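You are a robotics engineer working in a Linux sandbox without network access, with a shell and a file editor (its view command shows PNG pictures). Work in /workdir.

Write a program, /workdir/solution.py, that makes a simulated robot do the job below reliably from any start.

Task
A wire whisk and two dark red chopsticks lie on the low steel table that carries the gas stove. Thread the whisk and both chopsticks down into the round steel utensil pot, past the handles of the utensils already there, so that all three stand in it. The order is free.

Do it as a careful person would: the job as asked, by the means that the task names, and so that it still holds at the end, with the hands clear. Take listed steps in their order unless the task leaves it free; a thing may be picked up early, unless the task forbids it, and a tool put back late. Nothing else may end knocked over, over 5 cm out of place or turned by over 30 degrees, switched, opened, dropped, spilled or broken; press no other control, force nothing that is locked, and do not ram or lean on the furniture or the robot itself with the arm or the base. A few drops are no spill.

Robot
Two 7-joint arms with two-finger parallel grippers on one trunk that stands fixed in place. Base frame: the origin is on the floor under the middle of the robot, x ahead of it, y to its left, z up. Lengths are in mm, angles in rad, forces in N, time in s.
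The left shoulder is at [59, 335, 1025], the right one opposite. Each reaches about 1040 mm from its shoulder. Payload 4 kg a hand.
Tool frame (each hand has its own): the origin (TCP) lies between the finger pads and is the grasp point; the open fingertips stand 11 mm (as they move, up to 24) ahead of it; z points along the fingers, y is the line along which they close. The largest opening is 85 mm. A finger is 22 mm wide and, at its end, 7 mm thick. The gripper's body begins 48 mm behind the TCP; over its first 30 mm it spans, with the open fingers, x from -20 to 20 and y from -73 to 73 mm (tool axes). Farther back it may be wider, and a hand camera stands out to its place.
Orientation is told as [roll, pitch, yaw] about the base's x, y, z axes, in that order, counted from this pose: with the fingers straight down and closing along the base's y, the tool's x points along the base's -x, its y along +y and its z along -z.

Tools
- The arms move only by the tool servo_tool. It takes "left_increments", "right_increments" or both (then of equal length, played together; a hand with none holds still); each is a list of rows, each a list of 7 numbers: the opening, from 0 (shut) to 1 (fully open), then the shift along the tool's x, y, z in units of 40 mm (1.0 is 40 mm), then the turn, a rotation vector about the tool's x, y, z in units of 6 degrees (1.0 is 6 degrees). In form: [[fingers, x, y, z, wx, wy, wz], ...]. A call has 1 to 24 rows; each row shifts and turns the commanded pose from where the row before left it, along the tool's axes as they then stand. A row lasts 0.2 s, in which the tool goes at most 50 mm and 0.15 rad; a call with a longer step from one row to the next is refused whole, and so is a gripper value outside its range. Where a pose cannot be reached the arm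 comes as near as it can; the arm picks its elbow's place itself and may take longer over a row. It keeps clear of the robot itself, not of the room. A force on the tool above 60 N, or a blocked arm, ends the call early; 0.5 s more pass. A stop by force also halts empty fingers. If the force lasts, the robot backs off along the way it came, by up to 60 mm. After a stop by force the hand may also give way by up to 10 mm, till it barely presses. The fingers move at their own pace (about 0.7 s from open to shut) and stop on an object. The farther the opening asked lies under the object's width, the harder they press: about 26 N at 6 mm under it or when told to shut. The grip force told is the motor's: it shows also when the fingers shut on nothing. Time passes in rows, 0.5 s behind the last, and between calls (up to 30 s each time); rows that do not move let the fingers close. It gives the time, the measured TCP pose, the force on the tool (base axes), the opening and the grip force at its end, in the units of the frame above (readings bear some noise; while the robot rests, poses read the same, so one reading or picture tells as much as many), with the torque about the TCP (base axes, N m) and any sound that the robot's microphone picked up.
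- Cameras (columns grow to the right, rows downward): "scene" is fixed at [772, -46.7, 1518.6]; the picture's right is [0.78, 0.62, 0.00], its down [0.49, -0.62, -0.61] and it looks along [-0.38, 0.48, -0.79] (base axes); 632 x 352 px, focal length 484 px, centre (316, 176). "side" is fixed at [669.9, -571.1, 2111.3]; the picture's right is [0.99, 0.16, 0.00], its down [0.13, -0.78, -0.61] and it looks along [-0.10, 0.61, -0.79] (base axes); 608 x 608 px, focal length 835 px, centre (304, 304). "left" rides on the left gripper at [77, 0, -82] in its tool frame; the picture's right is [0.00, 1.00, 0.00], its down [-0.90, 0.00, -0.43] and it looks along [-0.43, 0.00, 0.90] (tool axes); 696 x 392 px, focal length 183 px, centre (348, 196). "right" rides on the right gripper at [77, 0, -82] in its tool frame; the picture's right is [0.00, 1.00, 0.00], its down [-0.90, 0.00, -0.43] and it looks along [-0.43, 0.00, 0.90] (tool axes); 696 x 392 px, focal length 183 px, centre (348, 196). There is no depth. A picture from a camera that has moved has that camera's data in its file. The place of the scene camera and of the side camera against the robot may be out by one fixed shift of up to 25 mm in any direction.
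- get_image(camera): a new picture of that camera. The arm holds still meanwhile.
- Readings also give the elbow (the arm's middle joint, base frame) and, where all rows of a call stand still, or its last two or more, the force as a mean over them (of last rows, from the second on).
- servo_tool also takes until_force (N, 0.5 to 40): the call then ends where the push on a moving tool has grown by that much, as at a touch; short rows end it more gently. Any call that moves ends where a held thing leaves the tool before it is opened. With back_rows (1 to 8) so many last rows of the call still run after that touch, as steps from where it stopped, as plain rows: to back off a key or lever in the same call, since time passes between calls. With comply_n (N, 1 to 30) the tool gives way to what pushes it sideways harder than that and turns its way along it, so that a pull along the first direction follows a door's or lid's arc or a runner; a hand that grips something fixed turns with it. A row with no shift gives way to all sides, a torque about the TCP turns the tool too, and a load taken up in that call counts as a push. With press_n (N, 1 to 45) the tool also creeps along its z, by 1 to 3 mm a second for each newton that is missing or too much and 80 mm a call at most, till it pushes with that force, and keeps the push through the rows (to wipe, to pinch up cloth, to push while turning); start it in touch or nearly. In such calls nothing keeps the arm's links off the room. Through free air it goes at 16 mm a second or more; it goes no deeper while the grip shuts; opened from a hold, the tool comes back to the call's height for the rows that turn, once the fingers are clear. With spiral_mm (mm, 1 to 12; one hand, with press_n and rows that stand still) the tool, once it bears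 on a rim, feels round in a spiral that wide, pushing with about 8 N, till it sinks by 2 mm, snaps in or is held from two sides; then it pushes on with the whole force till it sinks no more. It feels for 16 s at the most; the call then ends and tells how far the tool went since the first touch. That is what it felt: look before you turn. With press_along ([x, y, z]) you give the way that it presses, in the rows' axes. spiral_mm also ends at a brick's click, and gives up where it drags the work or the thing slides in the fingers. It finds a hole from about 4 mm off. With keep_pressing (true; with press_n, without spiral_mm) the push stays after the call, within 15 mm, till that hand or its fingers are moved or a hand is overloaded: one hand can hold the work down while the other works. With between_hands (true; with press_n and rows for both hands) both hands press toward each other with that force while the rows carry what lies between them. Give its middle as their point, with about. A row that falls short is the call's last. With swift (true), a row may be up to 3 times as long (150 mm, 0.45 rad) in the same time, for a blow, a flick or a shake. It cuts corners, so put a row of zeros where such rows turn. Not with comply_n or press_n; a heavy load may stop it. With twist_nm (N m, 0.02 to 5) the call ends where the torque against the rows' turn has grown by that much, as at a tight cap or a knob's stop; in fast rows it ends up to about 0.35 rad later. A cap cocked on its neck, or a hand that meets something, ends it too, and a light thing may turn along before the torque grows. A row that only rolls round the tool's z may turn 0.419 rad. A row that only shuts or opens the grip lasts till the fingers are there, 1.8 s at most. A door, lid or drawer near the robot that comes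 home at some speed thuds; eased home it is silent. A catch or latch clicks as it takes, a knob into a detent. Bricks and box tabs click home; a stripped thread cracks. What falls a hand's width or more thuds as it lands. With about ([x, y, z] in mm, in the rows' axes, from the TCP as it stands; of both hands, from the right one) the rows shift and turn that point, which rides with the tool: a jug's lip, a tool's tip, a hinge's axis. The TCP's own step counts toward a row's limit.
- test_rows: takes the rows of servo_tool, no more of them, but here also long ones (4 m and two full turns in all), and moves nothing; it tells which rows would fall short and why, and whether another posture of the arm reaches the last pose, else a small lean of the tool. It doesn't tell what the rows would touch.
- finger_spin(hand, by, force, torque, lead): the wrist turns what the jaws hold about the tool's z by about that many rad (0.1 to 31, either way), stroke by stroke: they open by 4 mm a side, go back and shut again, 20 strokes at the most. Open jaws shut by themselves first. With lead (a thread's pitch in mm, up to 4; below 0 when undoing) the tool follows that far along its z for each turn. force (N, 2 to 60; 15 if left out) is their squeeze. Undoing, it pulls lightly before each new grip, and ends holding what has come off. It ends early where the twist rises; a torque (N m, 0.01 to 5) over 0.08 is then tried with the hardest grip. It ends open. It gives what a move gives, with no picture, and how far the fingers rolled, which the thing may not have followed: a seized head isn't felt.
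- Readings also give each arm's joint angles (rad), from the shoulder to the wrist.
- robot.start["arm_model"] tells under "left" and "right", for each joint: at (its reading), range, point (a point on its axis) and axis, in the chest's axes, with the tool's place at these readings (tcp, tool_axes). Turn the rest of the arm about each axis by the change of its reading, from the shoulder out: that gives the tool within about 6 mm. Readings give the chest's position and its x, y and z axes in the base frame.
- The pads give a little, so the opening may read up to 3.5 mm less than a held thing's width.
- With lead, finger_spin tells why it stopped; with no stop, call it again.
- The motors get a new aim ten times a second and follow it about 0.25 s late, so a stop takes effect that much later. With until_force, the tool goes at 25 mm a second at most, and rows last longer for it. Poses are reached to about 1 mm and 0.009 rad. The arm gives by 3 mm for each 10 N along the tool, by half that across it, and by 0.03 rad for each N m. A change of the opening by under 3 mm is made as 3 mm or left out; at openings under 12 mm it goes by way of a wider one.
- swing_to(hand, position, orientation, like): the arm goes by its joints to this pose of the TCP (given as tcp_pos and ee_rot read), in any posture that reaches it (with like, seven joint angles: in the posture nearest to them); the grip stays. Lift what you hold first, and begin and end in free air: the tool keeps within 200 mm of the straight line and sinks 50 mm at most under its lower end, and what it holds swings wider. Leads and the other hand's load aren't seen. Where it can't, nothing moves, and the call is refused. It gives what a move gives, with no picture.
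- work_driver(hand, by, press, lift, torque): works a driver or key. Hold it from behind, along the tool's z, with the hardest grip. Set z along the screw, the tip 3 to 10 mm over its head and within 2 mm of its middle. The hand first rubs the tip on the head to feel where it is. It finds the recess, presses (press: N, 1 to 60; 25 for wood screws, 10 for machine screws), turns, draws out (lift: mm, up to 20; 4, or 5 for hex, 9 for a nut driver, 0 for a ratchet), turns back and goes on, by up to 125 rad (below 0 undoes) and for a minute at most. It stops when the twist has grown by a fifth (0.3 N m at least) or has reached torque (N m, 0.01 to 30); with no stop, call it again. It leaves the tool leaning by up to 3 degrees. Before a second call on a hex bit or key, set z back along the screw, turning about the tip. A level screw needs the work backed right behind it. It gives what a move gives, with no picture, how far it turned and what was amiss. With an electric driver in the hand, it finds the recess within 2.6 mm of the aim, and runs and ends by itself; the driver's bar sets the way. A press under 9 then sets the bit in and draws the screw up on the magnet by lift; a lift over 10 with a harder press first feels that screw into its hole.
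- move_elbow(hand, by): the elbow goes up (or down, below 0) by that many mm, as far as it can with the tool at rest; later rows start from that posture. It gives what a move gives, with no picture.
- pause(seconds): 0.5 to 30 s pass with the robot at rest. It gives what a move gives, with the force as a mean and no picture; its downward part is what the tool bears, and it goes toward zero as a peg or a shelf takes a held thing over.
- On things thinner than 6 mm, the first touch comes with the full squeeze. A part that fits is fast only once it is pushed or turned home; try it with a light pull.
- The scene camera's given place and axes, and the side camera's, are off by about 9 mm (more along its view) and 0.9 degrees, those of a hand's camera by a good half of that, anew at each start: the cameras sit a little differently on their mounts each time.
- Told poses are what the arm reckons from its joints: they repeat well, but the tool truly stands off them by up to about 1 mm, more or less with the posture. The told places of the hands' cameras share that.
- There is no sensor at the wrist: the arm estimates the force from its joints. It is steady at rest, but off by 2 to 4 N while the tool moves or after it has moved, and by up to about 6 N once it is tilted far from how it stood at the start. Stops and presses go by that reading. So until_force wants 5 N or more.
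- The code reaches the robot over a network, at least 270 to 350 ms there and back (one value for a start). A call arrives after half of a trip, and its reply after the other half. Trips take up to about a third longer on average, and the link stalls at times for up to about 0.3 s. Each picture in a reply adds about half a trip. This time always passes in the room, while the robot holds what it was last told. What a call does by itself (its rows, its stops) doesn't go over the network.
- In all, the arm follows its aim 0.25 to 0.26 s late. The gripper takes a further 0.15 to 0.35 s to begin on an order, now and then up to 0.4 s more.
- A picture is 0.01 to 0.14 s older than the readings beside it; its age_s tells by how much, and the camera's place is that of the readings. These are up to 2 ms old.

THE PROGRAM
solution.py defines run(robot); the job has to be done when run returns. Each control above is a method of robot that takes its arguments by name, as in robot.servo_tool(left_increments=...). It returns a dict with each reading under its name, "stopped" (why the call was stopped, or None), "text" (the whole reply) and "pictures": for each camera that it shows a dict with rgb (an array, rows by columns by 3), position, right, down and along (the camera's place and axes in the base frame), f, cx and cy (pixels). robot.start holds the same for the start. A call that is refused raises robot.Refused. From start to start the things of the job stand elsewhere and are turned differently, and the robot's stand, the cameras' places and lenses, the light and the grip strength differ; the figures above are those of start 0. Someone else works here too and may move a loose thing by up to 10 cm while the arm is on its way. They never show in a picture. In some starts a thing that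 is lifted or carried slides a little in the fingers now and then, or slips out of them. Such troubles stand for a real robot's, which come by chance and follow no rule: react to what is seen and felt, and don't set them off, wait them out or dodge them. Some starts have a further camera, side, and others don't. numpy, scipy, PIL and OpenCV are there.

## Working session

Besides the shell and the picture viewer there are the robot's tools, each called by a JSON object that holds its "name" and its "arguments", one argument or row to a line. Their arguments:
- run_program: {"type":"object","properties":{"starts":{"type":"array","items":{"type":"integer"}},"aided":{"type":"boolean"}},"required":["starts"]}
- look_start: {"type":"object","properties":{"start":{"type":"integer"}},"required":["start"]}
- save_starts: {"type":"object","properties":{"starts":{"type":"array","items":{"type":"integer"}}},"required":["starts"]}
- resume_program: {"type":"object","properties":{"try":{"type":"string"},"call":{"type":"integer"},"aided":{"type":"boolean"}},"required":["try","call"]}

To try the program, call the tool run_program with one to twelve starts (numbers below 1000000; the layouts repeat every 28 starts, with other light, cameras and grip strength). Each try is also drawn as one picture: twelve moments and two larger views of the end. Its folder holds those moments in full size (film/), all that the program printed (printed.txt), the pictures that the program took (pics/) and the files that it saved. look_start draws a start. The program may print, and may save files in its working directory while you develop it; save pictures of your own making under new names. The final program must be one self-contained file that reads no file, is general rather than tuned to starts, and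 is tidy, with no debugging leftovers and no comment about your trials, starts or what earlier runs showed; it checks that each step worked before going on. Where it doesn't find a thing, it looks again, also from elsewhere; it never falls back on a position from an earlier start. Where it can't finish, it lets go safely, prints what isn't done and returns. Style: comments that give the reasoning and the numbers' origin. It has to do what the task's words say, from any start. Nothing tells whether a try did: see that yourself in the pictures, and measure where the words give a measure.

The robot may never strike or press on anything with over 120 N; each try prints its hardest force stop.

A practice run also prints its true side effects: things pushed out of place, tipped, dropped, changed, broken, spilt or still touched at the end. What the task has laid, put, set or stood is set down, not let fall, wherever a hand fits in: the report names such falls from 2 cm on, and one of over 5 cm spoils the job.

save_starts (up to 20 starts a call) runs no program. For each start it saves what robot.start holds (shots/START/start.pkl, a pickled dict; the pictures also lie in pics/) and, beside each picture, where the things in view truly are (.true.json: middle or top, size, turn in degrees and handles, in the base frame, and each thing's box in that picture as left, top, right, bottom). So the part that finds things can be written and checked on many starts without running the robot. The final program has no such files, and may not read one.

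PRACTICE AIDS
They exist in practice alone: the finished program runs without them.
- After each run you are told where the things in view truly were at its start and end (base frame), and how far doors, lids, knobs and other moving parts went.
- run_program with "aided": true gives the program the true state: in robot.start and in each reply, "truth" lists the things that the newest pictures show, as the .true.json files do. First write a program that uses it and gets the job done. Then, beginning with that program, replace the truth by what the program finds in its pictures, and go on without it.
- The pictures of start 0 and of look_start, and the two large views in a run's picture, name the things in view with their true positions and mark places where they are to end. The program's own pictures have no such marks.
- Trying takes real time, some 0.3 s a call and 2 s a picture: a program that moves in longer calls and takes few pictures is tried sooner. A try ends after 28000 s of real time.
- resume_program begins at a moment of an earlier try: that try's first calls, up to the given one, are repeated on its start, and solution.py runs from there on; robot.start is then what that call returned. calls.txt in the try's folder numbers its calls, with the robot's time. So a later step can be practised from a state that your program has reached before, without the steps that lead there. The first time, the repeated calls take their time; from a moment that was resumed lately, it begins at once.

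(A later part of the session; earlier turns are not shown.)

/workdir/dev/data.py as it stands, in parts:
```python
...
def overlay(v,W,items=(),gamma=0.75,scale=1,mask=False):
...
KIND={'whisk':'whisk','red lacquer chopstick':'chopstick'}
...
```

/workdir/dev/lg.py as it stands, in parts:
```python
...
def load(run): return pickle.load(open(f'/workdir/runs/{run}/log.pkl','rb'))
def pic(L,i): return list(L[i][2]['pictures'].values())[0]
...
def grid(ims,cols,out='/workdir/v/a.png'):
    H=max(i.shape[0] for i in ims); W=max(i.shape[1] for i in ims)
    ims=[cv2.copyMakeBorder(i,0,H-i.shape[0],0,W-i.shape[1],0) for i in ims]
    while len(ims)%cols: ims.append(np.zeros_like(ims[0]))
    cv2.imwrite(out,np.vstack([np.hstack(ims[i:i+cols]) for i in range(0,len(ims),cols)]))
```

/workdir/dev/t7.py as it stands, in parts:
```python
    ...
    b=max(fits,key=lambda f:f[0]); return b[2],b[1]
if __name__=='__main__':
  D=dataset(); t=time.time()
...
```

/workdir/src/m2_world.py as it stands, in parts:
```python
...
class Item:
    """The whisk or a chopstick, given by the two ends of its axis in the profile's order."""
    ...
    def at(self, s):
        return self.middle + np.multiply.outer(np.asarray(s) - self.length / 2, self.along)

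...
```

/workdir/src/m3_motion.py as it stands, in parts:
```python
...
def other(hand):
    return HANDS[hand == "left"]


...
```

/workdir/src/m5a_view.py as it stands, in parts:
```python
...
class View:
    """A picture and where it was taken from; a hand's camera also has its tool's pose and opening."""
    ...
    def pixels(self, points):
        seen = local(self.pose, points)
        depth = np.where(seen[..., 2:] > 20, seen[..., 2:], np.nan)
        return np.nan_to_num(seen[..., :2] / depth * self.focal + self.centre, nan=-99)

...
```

{"name": "run_program", "arguments": {
  "starts": [0,14,15,17],
  "aided": true
}}

```text
start 0: the program ran to its end; ended at 897 s after 381 calls; force stops 0; side effects: none; picture: runs/015_start0/film.png
truly, at the start (base frame, mm): whisk middle [450.0, 417.0, 707.0], turned -6.0 degrees; utensil pot top [686.0, 636.0, 684.0], turned 45.0 degrees; red lacquer chopstick middle [622.0, 269.0, 683.0], turned 45.0 degrees; red lacquer chopstick middle [566.0, 325.0, 683.0], turned 45.0 degrees; black wok middle [372.0, 635.0, 912.0], turned -87.0 degrees; glass wok lid middle [368.0, 714.0, 984.0], turned 45.0 degrees; steel ladle middle [717.0, 601.0, 820.0], turned 105.0 degrees; steel skimmer middle [704.0, 591.0, 811.0], turned 109.0 degrees; steel wok turner middle [728.0, 619.0, 826.0], turned 104.0 degrees; steel utensil pot middle [686.0, 636.0, 755.0], turned 45.0 degrees; near burner knob middle [203.0, 549.0, 789.0], turned to 0.0 degrees (shut 0.0, open 160.0); slotted wooden block middle [714.0, 481.0, 750.0], turned 45.0 degrees
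truly, at the end (base frame, mm): whisk middle [664.0, 666.0, 813.0], turned 88.0 degrees; red lacquer chopstick middle [646.0, 625.0, 785.0], turned 125.0 degrees; red lacquer chopstick middle [659.0, 628.0, 780.0], turned -45.0 degrees; glass wok lid middle [368.0, 714.0, 984.0], turned 45.0 degrees; black wok middle [372.0, 635.0, 912.0], turned -87.0 degrees; near burner knob middle [203.0, 549.0, 789.0], turned to 0.0 degrees (shut 0.0, open 160.0); steel ladle middle [717.0, 601.0, 820.0], turned 105.0 degrees; steel skimmer middle [705.0, 592.0, 811.0], turned 110.0 degrees; steel wok turner middle [728.0, 619.0, 826.0], turned 104.0 degrees
truly, parts that move: near burner knob turns from 0 (shut) to 160 (open) degrees: 0 at the start, 0 to 0 on the way, 0 at the end; steel worktop first drawer slides from 0 (shut) to 464 (open) mm: 0 at the start, 0 to 0 on the way, 0 at the end; salt lid turns from 0 (shut) to 110 (open) degrees: -0 at the start, -0 to -0 on the way, -0 at the end; hood oil tray slides from 0 (shut) to 70 (open) mm: 0 at the start, 0 to 0 on the way, 0 at the end; steel worktop first left door turns from 0 (shut) to 92 (open) degrees: 0 at the start, 0 to 0 on the way, 0 at the end

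start 14: the program ran to its end; ended at 605 s after 251 calls; force stops 0; side effects: none; picture: runs/015_start14/film.png
truly, at the start (base frame, mm): whisk middle [683.0, 21.0, 707.0], turned 177.0 degrees; red lacquer chopstick middle [630.0, -200.0, 683.0], turned 0.0 degrees; red lacquer chopstick middle [630.0, -120.0, 683.0], turned 0.0 degrees; near burner knob middle [532.0, 295.0, 789.0], turned to 0.0 degrees (shut 0.0, open 160.0); black wok middle [712.0, 236.0, 912.0], turned -132.0 degrees; glass wok lid middle [765.0, 295.0, 984.0], turned 0.0 degrees
truly, at the end (base frame, mm): whisk middle [938.0, 46.0, 819.0], turned 27.0 degrees; red lacquer chopstick middle [914.0, 37.0, 782.0], turned 65.0 degrees; red lacquer chopstick middle [910.0, 42.0, 783.0], turned -114.0 degrees; far burner knob middle [532.0, 630.0, 789.0], turned to 0.0 degrees (shut 0.0, open 160.0)
truly, parts that move: near burner knob turns from 0 (shut) to 160 (open) degrees: 0 at the start, 0 to 0 on the way, 0 at the end; far burner knob turns from 0 (shut) to 160 (open) degrees: 0 at the start, 0 to 0 on the way, 0 at the end; steel worktop first drawer slides from 0 (shut) to 464 (open) mm: 0 at the start, 0 to 0 on the way, 0 at the end; hood oil tray slides from 0 (shut) to 70 (open) mm: 0 at the start, 0 to 0 on the way, 0 at the end

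start 15: the program ran to its end; ended at 667 s after 285 calls; force stops 0; side effects: none; picture: runs/015_start15/film.png
truly, at the start (base frame, mm): whisk middle [634.0, 21.0, 707.0], turned 171.0 degrees; utensil pot top [935.0, -35.0, 684.0], turned 0.0 degrees; red lacquer chopstick middle [660.0, -259.0, 683.0], turned -173.0 degrees; red lacquer chopstick middle [630.0, -170.0, 683.0], turned 0.0 degrees; black wok middle [712.0, 186.0, 912.0], turned -132.0 degrees; near burner knob middle [532.0, 245.0, 789.0], turned to 0.0 degrees (shut 0.0, open 160.0); glass wok lid middle [765.0, 245.0, 984.0], turned 0.0 degrees; slotted wooden block middle [845.0, -165.0, 750.0], turned 0.0 degrees; steel skimmer middle [916.0, -80.0, 811.0], turned 64.0 degrees; steel ladle middle [932.0, -82.0, 820.0], turned 60.0 degrees
truly, at the end (base frame, mm): whisk middle [942.0, -6.0, 818.0], turned 34.0 degrees; utensil pot top [935.0, -35.0, 684.0], turned 0.0 degrees; red lacquer chopstick middle [906.0, -10.0, 784.0], turned 70.0 degrees; red lacquer chopstick middle [913.0, -16.0, 780.0], turned -104.0 degrees; far burner knob middle [532.0, 580.0, 789.0], turned to 0.0 degrees (shut 0.0, open 160.0)
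truly, parts that move: near burner knob turns from 0 (shut) to 160 (open) degrees: 0 at the start, 0 to 0 on the way, 0 at the end; far burner knob turns from 0 (shut) to 160 (open) degrees: 0 at the start, 0 to 0 on the way, 0 at the end; steel worktop first drawer slides from 0 (shut) to 464 (open) mm: 0 at the start, 0 to 0 on the way, 0 at the end; hood oil tray slides from 0 (shut) to 70 (open) mm: 0 at the start, 0 to 0 on the way, 0 at the end; steel worktop first left door turns from 0 (shut) to 92 (open) degrees: 0 at the start, 0 to 0 on the way, 0 at the end

start 17: the program ran to its end; ended at 715 s after 296 calls; force stops 0; side effects: none; picture: runs/015_start17/film.png
truly, at the start (base frame, mm): whisk middle [555.0, -452.0, 707.0], turned -58.0 degrees; utensil pot top [707.0, -686.0, 684.0], turned -45.0 degrees; red lacquer chopstick middle [446.0, -739.0, 683.0], turned -36.0 degrees; red lacquer chopstick middle [396.0, -566.0, 683.0], turned -45.0 degrees; steel skimmer middle [662.0, -704.0, 811.0], turned 19.0 degrees; slotted wooden block middle [552.0, -714.0, 750.0], turned -45.0 degrees; steel ladle middle [672.0, -717.0, 820.0], turned 15.0 degrees; black wok middle [706.0, -372.0, 912.0], turned -177.0 degrees; steel wok turner middle [690.0, -728.0, 826.0], turned 14.0 degrees; steel utensil pot middle [707.0, -686.0, 755.0], turned -45.0 degrees; glass wok lid middle [785.0, -367.0, 984.0], turned -45.0 degrees; near burner knob middle [620.0, -203.0, 789.0], turned to 0.0 degrees (shut 0.0, open 160.0)
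truly, at the end (base frame, mm): whisk middle [734.0, -672.0, 817.0], turned -14.0 degrees; red lacquer chopstick middle [709.0, -654.0, 783.0], turned -164.0 degrees; red lacquer chopstick middle [710.0, -645.0, 785.0], turned 18.0 degrees; dish dryer lid middle [263.0, 776.0, 1130.0], turned to -0.0 degrees (shut 0.0, open 100.0); dish dryer timer middle [311.0, 757.0, 842.0], turned to 0.0 degrees (shut 0.0, open 300.0); dish dryer middle [187.0, 852.0, 1065.0], turned 45.0 degrees
truly, parts that move: near burner knob turns from 0 (shut) to 160 (open) degrees: 0 at the start, 0 to 0 on the way, 0 at the end; steel worktop first drawer slides from 0 (shut) to 464 (open) mm: 0 at the start, 0 to 0 on the way, 0 at the end; far burner knob turns from 0 (shut) to 160 (open) degrees: 0 at the start, 0 to 0 on the way, 0 at the end; hood oil tray slides from 0 (shut) to 70 (open) mm: 0 at the start, 0 to 0 on the way, 0 at the end; steel worktop first left door turns from 0 (shut) to 92 (open) degrees: 0 at the start, 0 to 0 on the way, 0 at the end; dish dryer lid turns from 0 (shut) to 100 (open) degrees: -0 at the start, -0 to -0 on the way, -0 at the end; dish dryer timer turns from 0 (shut) to 300 (open) degrees: 0 at the start, 0 to 0 on the way, 0 at the end
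```

```bash
cd /workdir; for s in 0 14 15 17; do echo == $s; grep -v "place_furn" runs/015_start$s/trace.txt | cut -c1-150; done; cd dev; cat > sv.py <<'E'
from data import *
def notes(run):
    L=load(run); out=[]
    for n in pickle.load(open(f'/workdir/runs/{run}/notes.pkl','rb')):
        i=n['i']; r=[x[2] for x in L[:i] if 'left_width' in x[2]][-1]; h=n['hand']; o=other(h)
        v=View(pic(L,i),None,r[o+'_width']); v.pose=n['pose']; v.i=i; v.run=run; v.note=n; v.kind=n['kind']
        v.prior=Item(v.kind,*n['prior']); v.got=Item(v.kind,*n['got']); v.held_tool=n['tool']; v.w=r[h+'_width']
        v.own=View(pic(L,i+1),n['tool'],v.w); v.own.pose=v.own.told@n['mount']
        T=[t for j in (i,i+1) for t in L[j][2].get('truth',[]) if KIND.get(t['name'])==v.kind]
        t=min(T,key=lambda t:np.linalg.norm(t['centre']-v.got.middle)) if T else None
        v.t=t
        if t is None: v.true=None
        elif v.kind=='whisk': v.true=np.array(t['handles'][0])
        else: v.true=np.array(t['centre'])
        out.append(v)
    return out
def terr(v,it):
    """error at the tip, from the true point on the axis"""
    if v.true is None: return [0,0,0]
    s=(v.true-it.ends[0])@it.along; e=it.at(s)-v.true; g=(v.held_tool[:3,3]-it.ends[0])@it.along
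    d=np.cross(v.held_tool[:3,1],it.along)
    return np.round([e@d*g/(g-s),e@v.held_tool[:3,1]*g/(g-s),s-(110 if v.kind!='whisk' else 0)]).astype(int).tolist()
if __name__=='__main__':
    ims=[]
    for run in sys.argv[1:]:
        for v in notes(run):
            print(run,v.i,v.kind[:2],terr(v,v.got))
            im=overlay(v,None,scale=2)
            for s in (0,60,120,180): cv2.circle(im,tuple((v.pixels(v.got.at(s))*2+.5).round().astype(int).tolist()),2,(0,255,0),-1)
            c=(v.pixels(v.got.at(70))*2).round().astype(int); im=cv2.copyMakeBorder(im,200,200,200,200,0)[c[1]+60:c[1]+340,c[0]+100:c[0]+300]
            cv2.putText(im,'%s %d'%(run[9:],v.i),(2,15),0,.5,(0,0,255)); ims.append(im)
    grid(ims[:35],7)
E
python sv.py 015_start0 015_start14 015_start15 015_start17 | paste - - -
```

```text
== 0
#79 find_lying n3 ch[[21, 130], [241, 130]] ch[[21, 50], [241, 50]] wh[[14, 388], [200, 167]]
#79 pick wh[[14, 388], [200, 167]] left
#90 lying_shift None
Looking again: the whisk is no longer where it was.
#103 find_lying n3 ch[[20, 132], [240, 131]] ch[[20, 50], [240, 51]] wh[[27, 363], [215, 143]]
#103 pick wh[[27, 363], [215, 143]] left
#111 lying_shift [2.0, -4.9]
  #120 swing l t297 [599.3, 300.4, 981.5] F [-1, -1, 1] w 7.2  stopped (left hand): the held thing left the tool; the commanded pose is now the measur
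#120 lay_back 
Looking again: a swing ended early: stopped (left hand): the held thing left the tool; the commanded pose is now the measured one.
#134 find_lying n3 ch[[20, 131], [240, 131]] ch[[20, 50], [240, 51]]
#146 find_lying n7 ch[[19, 131], [239, 131]] ch[[21, 50], [241, 51]] wh[[153, -3], [26, 256]]
#146 pick wh[[153, -3], [26, 256]] left
#150 lying_shift [-0.8, 3.8]
  #155 servo l t377 [484.3, 339.2, 789.5] F [1, -1, 2] w 0.0  stopped in row 7 (left hand): the held thing left the tool; the commanded pose is now th
#156 lay_back 
Looking again: a swing ended early: the hand is empty.
#170 find_lying n3 ch[[20, 132], [240, 131]] ch[[20, 50], [240, 50]]
#183 find_lying n7 ch[[20, 50], [240, 51]] ch[[20, 131], [240, 131]] wh[[119, -7], [33, 269]]
#183 pick wh[[119, -7], [33, 269]] left
#187 lying_shift [1.0, 0.3]
#200 held_item p12.1 y0.2 tip[195, 0, 52] -> p8.2 y0.2 tip[199, 0, 43] 0.26 w44.5 foot[-19, 16, 179]
#204 held_item p8.2 y0.2 tip[199, 0, 43] -> p11.8 y0.2 tip[198, 0, 59] 0.23 w44.5 foot[4, 26, 125]
#205 lower 127.5
#207 held_item p11.8 y0.2 tip[198, 0, 59] -> p9.8 y0.2 tip[196, 0, 46] 0.23 w44.5 foot[-7, 22, 182]
#212 held_item p9.8 y0.2 tip[196, 0, 46] -> p10.1 y0.2 tip[197, 0, 47] 0.24 w44.5 foot[-11, 19, 179]
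#216 held_item p10.1 y0.2 tip[197, 0, 47] -> p10.4 y0.2 tip[197, 0, 47] 0.23 w44.5 foot[-8, 21, 129]
#220 lower -3.1
#242 find_lying n3 ch[[20, 131], [240, 131]] ch[[20, 50], [240, 50]]
#242 pick ch[[20, 131], [240, 131]] left
#246 lying_shift [0.8, -0.6]
#261 held_item p10.1 y0.0 tip[184, 1, 56] -> p11.8 y0.0 tip[179, 1, 63] 0.69 w6.0 foot[-14, 3, 182]
#265 held_item p11.8 y0.0 tip[179, 1, 63] -> p11.7 y0.0 tip[179, 1, 63] 0.71 w6.0 foot[-23, 3, 130]
#268 lower 3.8
#290 find_lying n3 ch[[20, 50], [240, 50]]
#290 nudge ch[[20, 50], [240, 50]] left
#294 lying_shift [-1.7, -1.7]
#315 find_lying n3 ch[[20, 53], [238, 77]]
#315 pick ch[[20, 53], [238, 77]] left
#324 lying_shift [-0.3, -0.5]
#341 held_item p10.2 y-0.3 tip[184, -1, 57] -> p10.8 y-0.3 tip[192, -1, 61] 0.72 w6.0 foot[-21, 1, 171]
#345 held_item p10.8 y-0.3 tip[192, -1, 61] -> p10.7 y-0.3 tip[193, -1, 61] 0.69 w6.0 foot[-22, 2, 128]
#349 lower -8.7
#373 find_lying n3 
All three stand in the pot.
calls 380 t 896.4 cpu 73
== 14
#76 find_lying n3 ch[[19, 131], [239, 131]] ch[[19, 51], [239, 51]] wh[[330, 265], [42, 280]]
#76 pick wh[[330, 265], [42, 280]] right
#86 lying_shift [-4.7, 2.0]
#99 held_item p12.0 y-0.1 tip[194, 0, 52] -> p15.2 y-0.1 tip[195, 0, 63] 0.21 w42.3 foot[-1, 22, 175]
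#103 held_item p15.2 y-0.1 tip[195, 0, 63] -> p11.2 y-0.1 tip[197, 0, 50] 0.19 w42.3 foot[-21, 16, 133]
#107 lower -12.8
#128 find_lying n3 ch[[21, 132], [241, 131]] ch[[20, 51], [240, 51]]
#128 pick ch[[21, 132], [241, 131]] right
#133 lying_shift [-0.0, -0.3]
#145 held_item p10.2 y0.3 tip[183, 1, 55] -> p10.1 y0.3 tip[178, 1, 52] 0.57 w6.1 foot[-23, 2, 186]
#149 held_item p10.1 y0.3 tip[178, 1, 52] -> p10.4 y0.3 tip[175, 1, 53] 0.54 w6.1 foot[-21, 2, 132]
#152 lower 4.6
#171 find_lying n3 ch[[20, 51], [240, 51]]
#171 nudge ch[[20, 51], [240, 51]] right
#174 lying_shift [-0.1, -0.8]
#194 find_lying n3 ch[[20, 53], [239, 77]]
#194 pick ch[[20, 53], [239, 77]] right
#198 lying_shift [0.4, 1.6]
#211 held_item p-0.3 y0.1 tip[187, 0, 19] -> p0.7 y0.1 tip[215, 1, 22] 0.58 w6.1 foot[-22, -2, 152]
#216 held_item p0.7 y0.1 tip[215, 1, 22] -> p2.5 y0.1 tip[221, 1, 27] 0.56 w6.1 foot[-19, 4, 173]
#220 held_item p2.5 y0.1 tip[221, 1, 27] -> p1.3 y0.1 tip[217, 1, 25] 0.55 w6.1 foot[-22, 1, 134]
#224 lower -24.8
#246 find_lying n3 
All three stand in the pot.
calls 250 t 604.8 cpu 52
== 15
#77 find_lying n3 ch[[20, 131], [240, 131]] ch[[50, 28], [269, 55]] wh[[280, 301], [-6, 340]]
#77 nudge wh[[280, 301], [-6, 340]] right
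#87 lying_shift [-2.6, 9.9]
#109 find_lying n3 ch[[51, 27], [269, 56]] ch[[20, 131], [240, 131]] wh[[278, 278], [-11, 290]]
#109 pick wh[[278, 278], [-11, 290]] right
#114 lying_shift [1.6, 1.9]
#127 held_item p12.0 y-0.0 tip[195, 0, 52] -> p13.8 y-0.0 tip[193, 0, 55] 0.24 w44.4 foot[-6, 21, 180]
#131 held_item p13.8 y-0.0 tip[193, 0, 55] -> p14.9 y-0.0 tip[193, 0, 58] 0.17 w44.4 foot[-9, 20, 128]
#135 lower -3.3
#156 find_lying n3 ch[[51, 28], [270, 56]] ch[[20, 131], [240, 132]]
#156 pick ch[[20, 131], [240, 132]] right
#161 lying_shift [-0.0, -0.1]
#177 held_item p9.8 y0.1 tip[184, 1, 55] -> p9.7 y0.1 tip[178, 1, 52] 0.57 w6.0 foot[-24, 3, 187]
#181 held_item p9.7 y0.1 tip[178, 1, 52] -> p9.6 y0.1 tip[173, 1, 51] 0.55 w6.0 foot[-23, 3, 134]
#184 lower 5.7
#206 find_lying n3 ch[[51, 28], [269, 56]]
#206 nudge ch[[51, 28], [269, 56]] right
#209 lying_shift [-0.1, -1.0]
#229 find_lying n3 ch[[269, 70], [49, 78]]
#229 pick ch[[269, 70], [49, 78]] right
#234 lying_shift [0.5, -0.0]
#248 held_item p9.8 y0.1 tip[185, 0, 54] -> p9.3 y0.1 tip[209, 1, 57] 0.57 w6.0 foot[-26, -1, 157]
#253 held_item p9.3 y0.1 tip[209, 1, 57] -> p11.0 y0.1 tip[207, 1, 60] 0.58 w6.0 foot[-18, 4, 180]
#257 held_item p11.0 y0.1 tip[207, 1, 60] -> p8.9 y0.1 tip[211, 1, 55] 0.50 w6.0 foot[-27, 0, 127]
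#261 lower -24.7
#282 find_lying n3 
All three stand in the pot.
calls 286 t 666.9 cpu 50
== 17
#60 find_lying n2 ch[[19, 129], [239, 129]] ch[[143, 20], [361, 52]] wh[[20, 346], [305, 297]]
#60 pick wh[[20, 346], [305, 297]] right
#71 lying_shift [5.5, -3.0]
Looking again: the fingers shut to 0.0 mm on the whisk.
#94 find_lying n3 ch[[180, 27], [397, 62]] ch[[20, 132], [240, 131]] wh[[64, 292], [339, 203]]
#94 pick wh[[64, 292], [339, 203]] right
#98 lying_shift [2.4, -4.4]
#111 held_item p12.1 y-0.0 tip[185, 0, 51] -> p11.6 y-0.0 tip[187, 0, 50] 0.21 w40.7 foot[-12, 20, 179]
#115 held_item p11.6 y-0.0 tip[187, 0, 50] -> p11.5 y-0.0 tip[185, 0, 46] 0.21 w40.7 foot[-12, 18, 133]
#119 lower -4.0
#144 find_lying n3 ch[[20, 132], [240, 131]] ch[[179, 27], [396, 62]]
#144 pick ch[[20, 132], [240, 131]] right
#149 lying_shift None
Looking again: the chopstick is no longer where it was.
#164 find_lying n3 ch[[19, 131], [239, 131]] ch[[180, 27], [397, 62]]
#164 pick ch[[19, 131], [239, 131]] right
#168 lying_shift [0.6, -1.1]
#182 held_item p0.0 y-0.1 tip[188, 0, 22] -> p1.4 y-0.1 tip[211, 0, 21] 0.46 w6.0 foot[-26, -2, 158]
#187 held_item p1.4 y-0.1 tip[211, 0, 21] -> p1.7 y-0.1 tip[213, 0, 20] 0.46 w6.0 foot[-24, 1, 178]
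#191 held_item p1.7 y-0.1 tip[213, 0, 20] -> p0.4 y-0.1 tip[215, 0, 18] 0.45 w6.0 foot[-25, 2, 128]
#195 lower -23.8
#219 find_lying n3 ch[[180, 27], [397, 62]]
#219 nudge ch[[180, 27], [397, 62]] right
#223 lying_shift [0.9, -2.0]
#245 find_lying n3 ch[[397, 63], [177, 83]]
#245 pick ch[[397, 63], [177, 83]] right
#250 lying_shift [-0.5, -0.2]
#264 held_item p9.9 y0.0 tip[184, 0, 55] -> p10.2 y0.0 tip[181, 0, 55] 0.49 w6.0 foot[-22, 1, 183]
#268 held_item p10.2 y0.0 tip[181, 0, 55] -> p10.1 y0.0 tip[179, 0, 53] 0.52 w6.0 foot[-23, 2, 132]
#271 lower 4.1
#293 find_lying n3 
All three stand in the pot.
calls 297 t 714.3 cpu 54
015_start0 200 wh [-6, -2, 69]	015_start0 204 wh [13, -2, 71]	015_start0 207 wh [-4, -3, 68]
015_start0 212 wh [-3, -1, 68]	015_start0 216 wh [-4, -2, 68]	015_start0 261 ch [6, 1, -3]
015_start0 265 ch [4, 2, -4]	015_start0 341 ch [1, -2, 9]	015_start0 345 ch [3, -1, 10]
015_start14 99 wh [-3, -3, 75]	015_start14 103 wh [-14, -3, 75]	015_start14 145 ch [-6, 1, -5]
015_start14 149 ch [-3, 0, -7]	015_start14 211 ch [-7, 1, 28]	015_start14 216 ch [-7, 1, 33]
015_start14 220 ch [-4, 1, 29]	015_start15 127 wh [-2, 1, 67]	015_start15 131 wh [1, 1, 68]
015_start15 177 ch [-6, 2, -6]	015_start15 181 ch [-7, 2, -10]	015_start15 248 ch [-2, 2, 25]
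015_start15 253 ch [-4, 2, 26]	015_start15 257 ch [-3, 2, 28]	015_start17 111 wh [-1, -3, 69]
015_start17 115 wh [-7, -4, 67]	015_start17 182 ch [-9, 0, 23]	015_start17 187 ch [-12, 3, 25]
015_start17 191 ch [-11, 1, 28]	015_start17 264 ch [-3, 0, -4]	015_start17 268 ch [-5, 1, -6]
```

View /workdir/v/a.png

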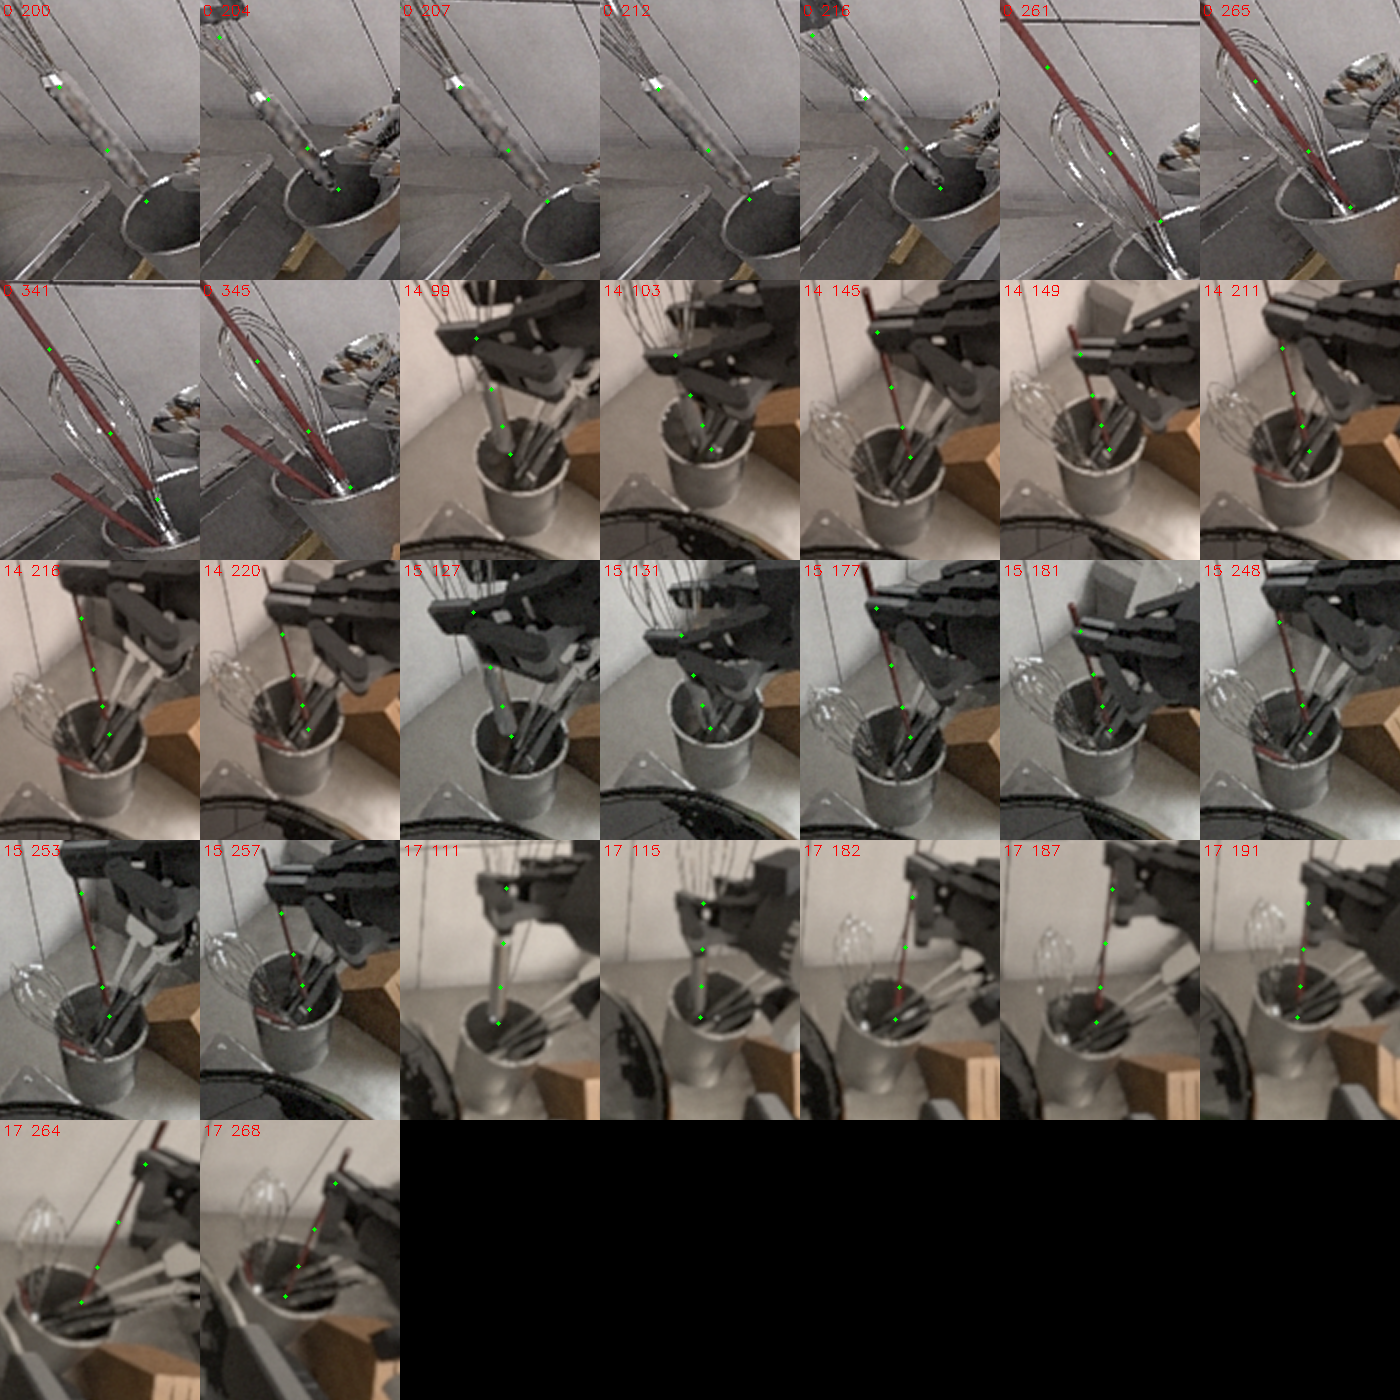

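```bash
cd /workdir && wc -l src/* && cat build.sh && cat src/m1_geom* src/m2_world*
```

```text
  177 src/m1_geom.py
  124 src/m2_world.py
  212 src/m3_motion.py
  190 src/m4_plan.py
  216 src/m5a_view.py
   52 src/m5b_room.py
  119 src/m5c_items.py
  396 src/m6_job.py
 1486 total
cd /workdir; cat src/m1_geom.py src/m2_world.py src/m3_motion.py src/m4_plan.py src/m5a_view.py src/m5b_room.py src/m5c_items.py src/m6_job.py > solution.py
[ "$1" = dev ] && cat dev/rec.py >> solution.py
python -c "import ast;ast.parse(open('/workdir/solution.py').read())"; wc -l solution.py
import collections
import copy
import itertools

import cv2
import numpy as np
from scipy import optimize
from scipy.spatial.transform import Rotation

HANDS = ("left", "right")
WANTED = collections.Counter(whisk=1, chopstick=2)
X, Y, Z = np.eye(3)
RNG = np.random.default_rng(0)


# ---------------------------------------------------------------- geometry
# Lengths are in mm. A pose is a 4 x 4 matrix, in the base frame unless said otherwise.

def unit(v):
    v = np.asarray(v, float)
    return v / np.linalg.norm(v, axis=-1, keepdims=True)


def turn(axis, degrees):
    return Rotation.from_rotvec(unit(axis) * np.radians(degrees)).as_matrix()


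def pose(rotation=np.eye(3), place=(0, 0, 0)):
    result = np.eye(4)
    result[:3, :3], result[:3, 3] = rotation, place
    return result


def upright(place, yaw):
    return pose(turn(Z, yaw), place)


def axes(z, x_hint):
    """The rotation with this z axis whose x axis is nearest to the hint."""
    z = unit(z)
    x = unit(x_hint - z * np.dot(x_hint, z))
    return np.column_stack([x, np.cross(z, x), z])


def shifted(frame, step):
    result = np.array(frame)
    result[..., :3, 3] += step
    return result


def along(frame, step, count=5):
    """A stack of poses on the way from a frame to the end of a step."""
    return shifted(np.tile(frame, (count, 1, 1)), np.linspace(0 * step, step, count))


def apply(frame, points):
    """Points of a frame (or of each frame of a stack) in the frame's parent."""
    points = np.asarray(points, float)
    if frame.ndim == 2:
        return points @ frame[:3, :3].T + frame[:3, 3]
    return points @ frame[:, :3, :3].transpose(0, 2, 1) + frame[:, None, :3, 3]


def local(frame, points):
    return (np.asarray(points, float) - frame[:3, 3]) @ frame[:3, :3]


def box_distance(points, low, high):
    out = np.maximum(np.subtract(low, points), points - np.asarray(high))
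    return np.linalg.norm(np.maximum(out, 0), axis=-1) + np.minimum(out.max(-1), 0)


def drum_distance(points, centre, radius, top):
    """Distance from an upright cylinder that reaches down without end."""
    out = np.hypot(points[..., 0] - centre[0], points[..., 1] - centre[1]) - radius
    up = points[..., 2] - top
    return np.hypot(np.maximum(out, 0), np.maximum(up, 0)) + np.minimum(np.maximum(out, up), 0)


def rod_distance(points, a, b, radius):
    points, span = points - np.asarray(a), np.subtract(b, a)
    share = np.clip(points @ span / (span @ span), 0, 1)
    return np.linalg.norm(points - share[..., None] * span, axis=-1) - radius


# ---------------------------------------------------------------- the robot's shape

TOOL_DOWN = np.diag([-1.0, 1.0, -1.0])     # the tool's axes at roll = pitch = yaw = 0
FULL_OPENING = 85.0
PAD_HALF, PAD_THICK = 11.0, 7.0

# The hand camera in the tool frame: its axes are the picture's right, its down and the view.
CAMERA = pose(axes([-0.43, 0, 0.90], Y), (77, 0, -82))


def fingertip(width):
    """How far the fingertips stand ahead of the TCP: they ride on 57.5 mm links, from
    11 mm when open to 24 mm when shut."""
    return np.sqrt(57.5 ** 2 - (width / 2 - 5.5) ** 2) - 33.0


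def pad_corners(width):
    return np.array([[x, side * (width / 2 + PAD_THICK), fingertip(width)]
                     for x in (-PAD_HALF, PAD_HALF) for side in (-1, 1)])


def hand_balls(width):
    """The hand as balls (x, y, z, radius) in the tool frame, measured from its outline in
    pictures. The first four are the corners of the fingertips."""
    half, tip, share = width / 2, fingertip(width), width / FULL_OPENING
    bend = np.array([half + 25.5, tip - 51])
    knuckle = np.array([55.3 + 6.7 * share, -63.5 - 23.5 * share])
    finger = [(7.5, half + 3.5, tip - 3.5, 3.5), (7.5, half + 5, tip - 19, 5),
              (7, half + 11, tip - 37, 8), (6, *bend, 7.5), (5, *(bend + knuckle) / 2, 8),
              (5, *knuckle, 8.5), (12, half / 2 + 12, tip / 2 - 60, 9)]
    balls = [(sx * x, sy * y, z, r) for x, y, z, r in finger for sx in (-1, 1) for sy in (-1, 1)]
    balls += [(0, 16, -88, 31), (0, -16, -88, 31), (0, 0, -122, 41), (-38, 0, -102, 21)]
    balls += [(0, 0, z, 45) for z in (-155, -190, -230, -270, -310)]
    balls += [(81, 0, -98, 27), (55, 0, -125, 22)]                  # camera and its bracket
    balls += [(62, y, -155, 25) for y in (-28, 0, 28)]              # the housing behind it
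    return np.array(balls, float)


class Arm:
    """Kinematics of one arm, from the joint axes that the robot tells at the start."""

    def __init__(self, start, hand):
        model = start["arm_model"][hand]
        chest = pose(np.array(start["chest axes"], float).T, start["chest position"])
        self.at = np.array(model["at"])
        self.low, self.high = np.array(model["range"]).T
        self.points = apply(chest, model["point"])
        self.axes = unit(np.array(model["axis"]) @ chest[:3, :3].T)
        rotation = Rotation.from_matrix(np.array(model["tool_axes"]).T).as_matrix()
        self.tool = chest @ pose(rotation, model["tcp"])
        self.cross = np.array([np.cross(np.eye(3), axis) for axis in self.axes])
        self.shoulder = self.points[1]

    def forward(self, q):
        """Tool poses, joint places and joint axes for a stack of postures."""
        angle = np.atleast_2d(q) - self.at
        n = len(angle)
        rotation, shift = np.broadcast_to(np.eye(3), (n, 3, 3)), np.zeros((n, 3))
        points, directions = np.empty((n, 7, 3)), np.empty((n, 7, 3))
        for j, cross in enumerate(self.cross):
            points[:, j] = rotation @ self.points[j] + shift
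            directions[:, j] = rotation @ self.axes[j]
            a = angle[:, j, None, None]
            rotation = rotation @ (np.eye(3) + np.sin(a) * cross + (1 - np.cos(a)) * (cross @ cross))
            shift = points[:, j] - rotation @ self.points[j]
        moved = np.tile(np.eye(4), (n, 1, 1))
        moved[:, :3, :3], moved[:, :3, 3] = rotation, shift
        return moved @ self.tool, points, directions

    def inverse(self, goal, q, steps=30, margin=0.12):
        """Damped least squares from the postures q; gives postures and which of them arrived.
        The margin keeps the joints off their stops, where rows would fall short."""
        q = np.array(np.atleast_2d(q), float)
        lever = 400.0       # weighs 400 mm like one rad
        for _ in range(steps):
            tool, points, directions = self.forward(q)
            spin = goal[..., :3, :3] @ tool[:, :3, :3].transpose(0, 2, 1)
            error = np.c_[(goal[..., :3, 3] - tool[:, :3, 3]) / lever,
                          Rotation.from_matrix(spin).as_rotvec()]
            rates = np.concatenate(
                [np.cross(directions, tool[:, None, :3, 3] - points) / lever, directions], 2)
            gram = rates.transpose(0, 2, 1) @ rates + 1e-3 * np.eye(6)
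            step = (rates @ np.linalg.solve(gram, error[..., None]))[..., 0]
            step *= np.minimum(1, 0.4 / (abs(step).max(1, keepdims=True) + 1e-9))
            q = np.clip(q + step, self.low + margin, self.high - margin)
        return q, np.linalg.norm(error, axis=1) < 0.003

    def strain(self, q):
        """A cost that favours a high elbow, joints far from their stops and a bent arm."""
        elbow = self.forward(q)[1][:, 3, 2] - self.shoulder[2]
        q = np.atleast_2d(q)
        return (2 * (q / self.high) ** 10).sum(1) - elbow / 300 + 4 * np.maximum(0.7 - q[:, 3], 0)


# ---------------------------------------------------------------- the shapes of the things
# Sizes were measured by triangulation with the hand cameras. Where the shapes stand is
# found anew in every run.
#
# The bay is the strip of table between the worktop (right) and the stove (left). Its frame
# has the origin at the table top's front right corner, x to the wall, y to the stove.

FAR = 3000
TABLE = ((0, 0, -FAR), (680, FAR, 0))
FURNITURE = [
    ((0, 0, -30), (17, FAR, 7)),                # the table's raised front lip
    ((680, -FAR, -FAR), (FAR, FAR, FAR)),       # wall
    ((-FAR, -FAR, -FAR), (-1300, FAR, FAR)),    # the wall behind the robot
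    ((-32, -FAR, 78), (680, -5, 120)),          # worktop
    ((-25, -FAR, -FAR), (680, -17, 80)),        # cabinet under it
    ((-32, -FAR, 0), (680, -290, 420)),         # whatever stands on the worktop
    ((37, 374, 0), (470, 1100, 148)),           # stove
    ((48, 366, 135), (470, 1100, 157)),         # its top plate
    ((15, 490, 0), (470, 1100, 200)),           # its knobs and pan supports
    ((230, 235, 695), (680, 1400, FAR)),        # hood, in two steps
    ((40, 235, 800), (680, 1400, FAR)),
]
FILLED_BAY = ((0, 0, 0), (680, 380, 300))       # stands for the block and the pot till they are found
WOK = ((265, 545), 168, 345)                    # centre, radius, top of the lid's knob
WOK_HANDLE = ((155, 422, 245), (52, 310, 262), 16)

# The knife block in its own frame (origin under its middle): side outline (x, z), half width.
BLOCK_OUTLINE = np.array([(-100, 0), (-100, 50), (5, 140), (100, 32), (100, 0)], float)
BLOCK_HALF = 45

# The pot in its own frame (origin under its middle); its three utensils lean toward -y.
POT_RADIUS, POT_RIM, POT_FLOOR = 60, 150, 4
HANDLES = [((-9, -30, 120), (-33, -85, 210), 18), ((13, -25, 120), (19, -91, 210), 15)]    # as rods
HEADS = [((-32, -100, 230), (-33, -112, 243), 42), ((28, -90, 225), (30, -110, 255), 48)]

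# Radius against length, for the whisk from its handle's end. A chopstick tapers a little, but
# the fingers read 6 mm at either end, so its ends are not told apart.
PROFILES = {
    "whisk": ([0, 13, 120, 130, 176, 196, 216, 237, 262, 280, 289],
              [6, 10, 10, 7, 17, 21, 24.5, 28, 25, 14, 3]),
    "chopstick": ([0, 220], [3, 3]),
}


class Item:
    """The whisk or a chopstick, given by the two ends of its axis in the profile's order."""

    def __init__(self, kind, first, last):
        self.kind = kind
        self.length = PROFILES[kind][0][-1]
        self.ends = np.array([first, last], float)
        self.middle = self.ends.mean(0)
        self.along = unit(self.ends[1] - self.ends[0])

    @classmethod
    def lying(cls, kind, middle, heading, table):
        """An item at rest on the table. The whisk lies on its handle's end and on two of
        its ten wires, which lifts its axis from 9 to 30 mm."""
        half = PROFILES[kind][0][-1] / 2 * np.array([np.cos(heading), np.sin(heading)])
        low, high = (9, 30) if kind == "whisk" else (3, 3)
        return cls(kind, [*(middle[:2] - half), table + low], [*(middle[:2] + half), table + high])

    def at(self, s):
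        return self.middle + np.multiply.outer(np.asarray(s) - self.length / 2, self.along)

    def radius(self, s):
        return np.interp(s, *PROFILES[self.kind])

    def balls(self):
        s = np.linspace(3, self.length - (25 if self.kind == "whisk" else 3), 12)
        return np.c_[self.at(s), self.radius(s)]

    def rods(self):
        parts = [(3, 217, 3)]
        if self.kind == "whisk":
            parts = [(8, 150, 10), (170, 200, 19), (225, 261, 28)]
        return [(self.at(a), self.at(b), radius) for a, b, radius in parts]

    def moved(self, frame):
        return Item(self.kind, *apply(frame, self.ends))


class World:
    """What is known of the room, as a distance field."""

    def __init__(self, bay):
        self.bay, self.block, self.pot = bay, None, None
        self.doubt = 30         # how far the shapes may be off; they count as that much larger
        self.lying = []         # the items seen on the table
        self.standing = []      # rods round what has been put into the pot, in the pot's frame

    @property
    def table(self):
        return self.bay[2, 3]

    def block_distance(self, points):
        points = local(self.block, points)
        sides = np.diff(BLOCK_OUTLINE, axis=0)
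        normals = unit(sides[:, ::-1] * [-1, 1])
        out = (points[..., ::2] @ normals.T - (BLOCK_OUTLINE[:-1] * normals).sum(1)).max(-1)
        aside = abs(points[..., 1]) - BLOCK_HALF
        return np.hypot(np.maximum(out, 0), np.maximum(aside, 0)) + np.minimum(np.maximum(out, aside), 0)

    def distance(self, points, skip=()):
        """Signed distance to the nearest thing; skip may hold "table" and items."""
        in_bay = local(self.bay, points)
        boxes = FURNITURE if "table" in skip else FURNITURE + [TABLE]
        parts = [box_distance(in_bay, *box) for box in boxes]
        parts += [drum_distance(in_bay, *WOK), rod_distance(in_bay, *WOK_HANDLE)]
        if self.pot is None:
            parts.append(box_distance(in_bay, *FILLED_BAY))
        else:
            in_pot = local(self.pot, points)
            parts += [self.block_distance(points), drum_distance(in_pot, (0, 0), POT_RADIUS, POT_RIM)]
            parts += [rod_distance(in_pot, *rod) for rod in HANDLES + HEADS + self.standing]
        parts += [rod_distance(points, *rod)
                  for item in self.lying if item not in skip for rod in item.rods()]
        return np.min(parts, axis=0) - self.doubt

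    def gap(self, tools, balls, skip=()):
        """The least clearance of balls that ride on the tool, for each pose of a stack."""
        return (self.distance(apply(tools, balls[:, :3]), skip) - balls[:, 3]).min(-1)
```

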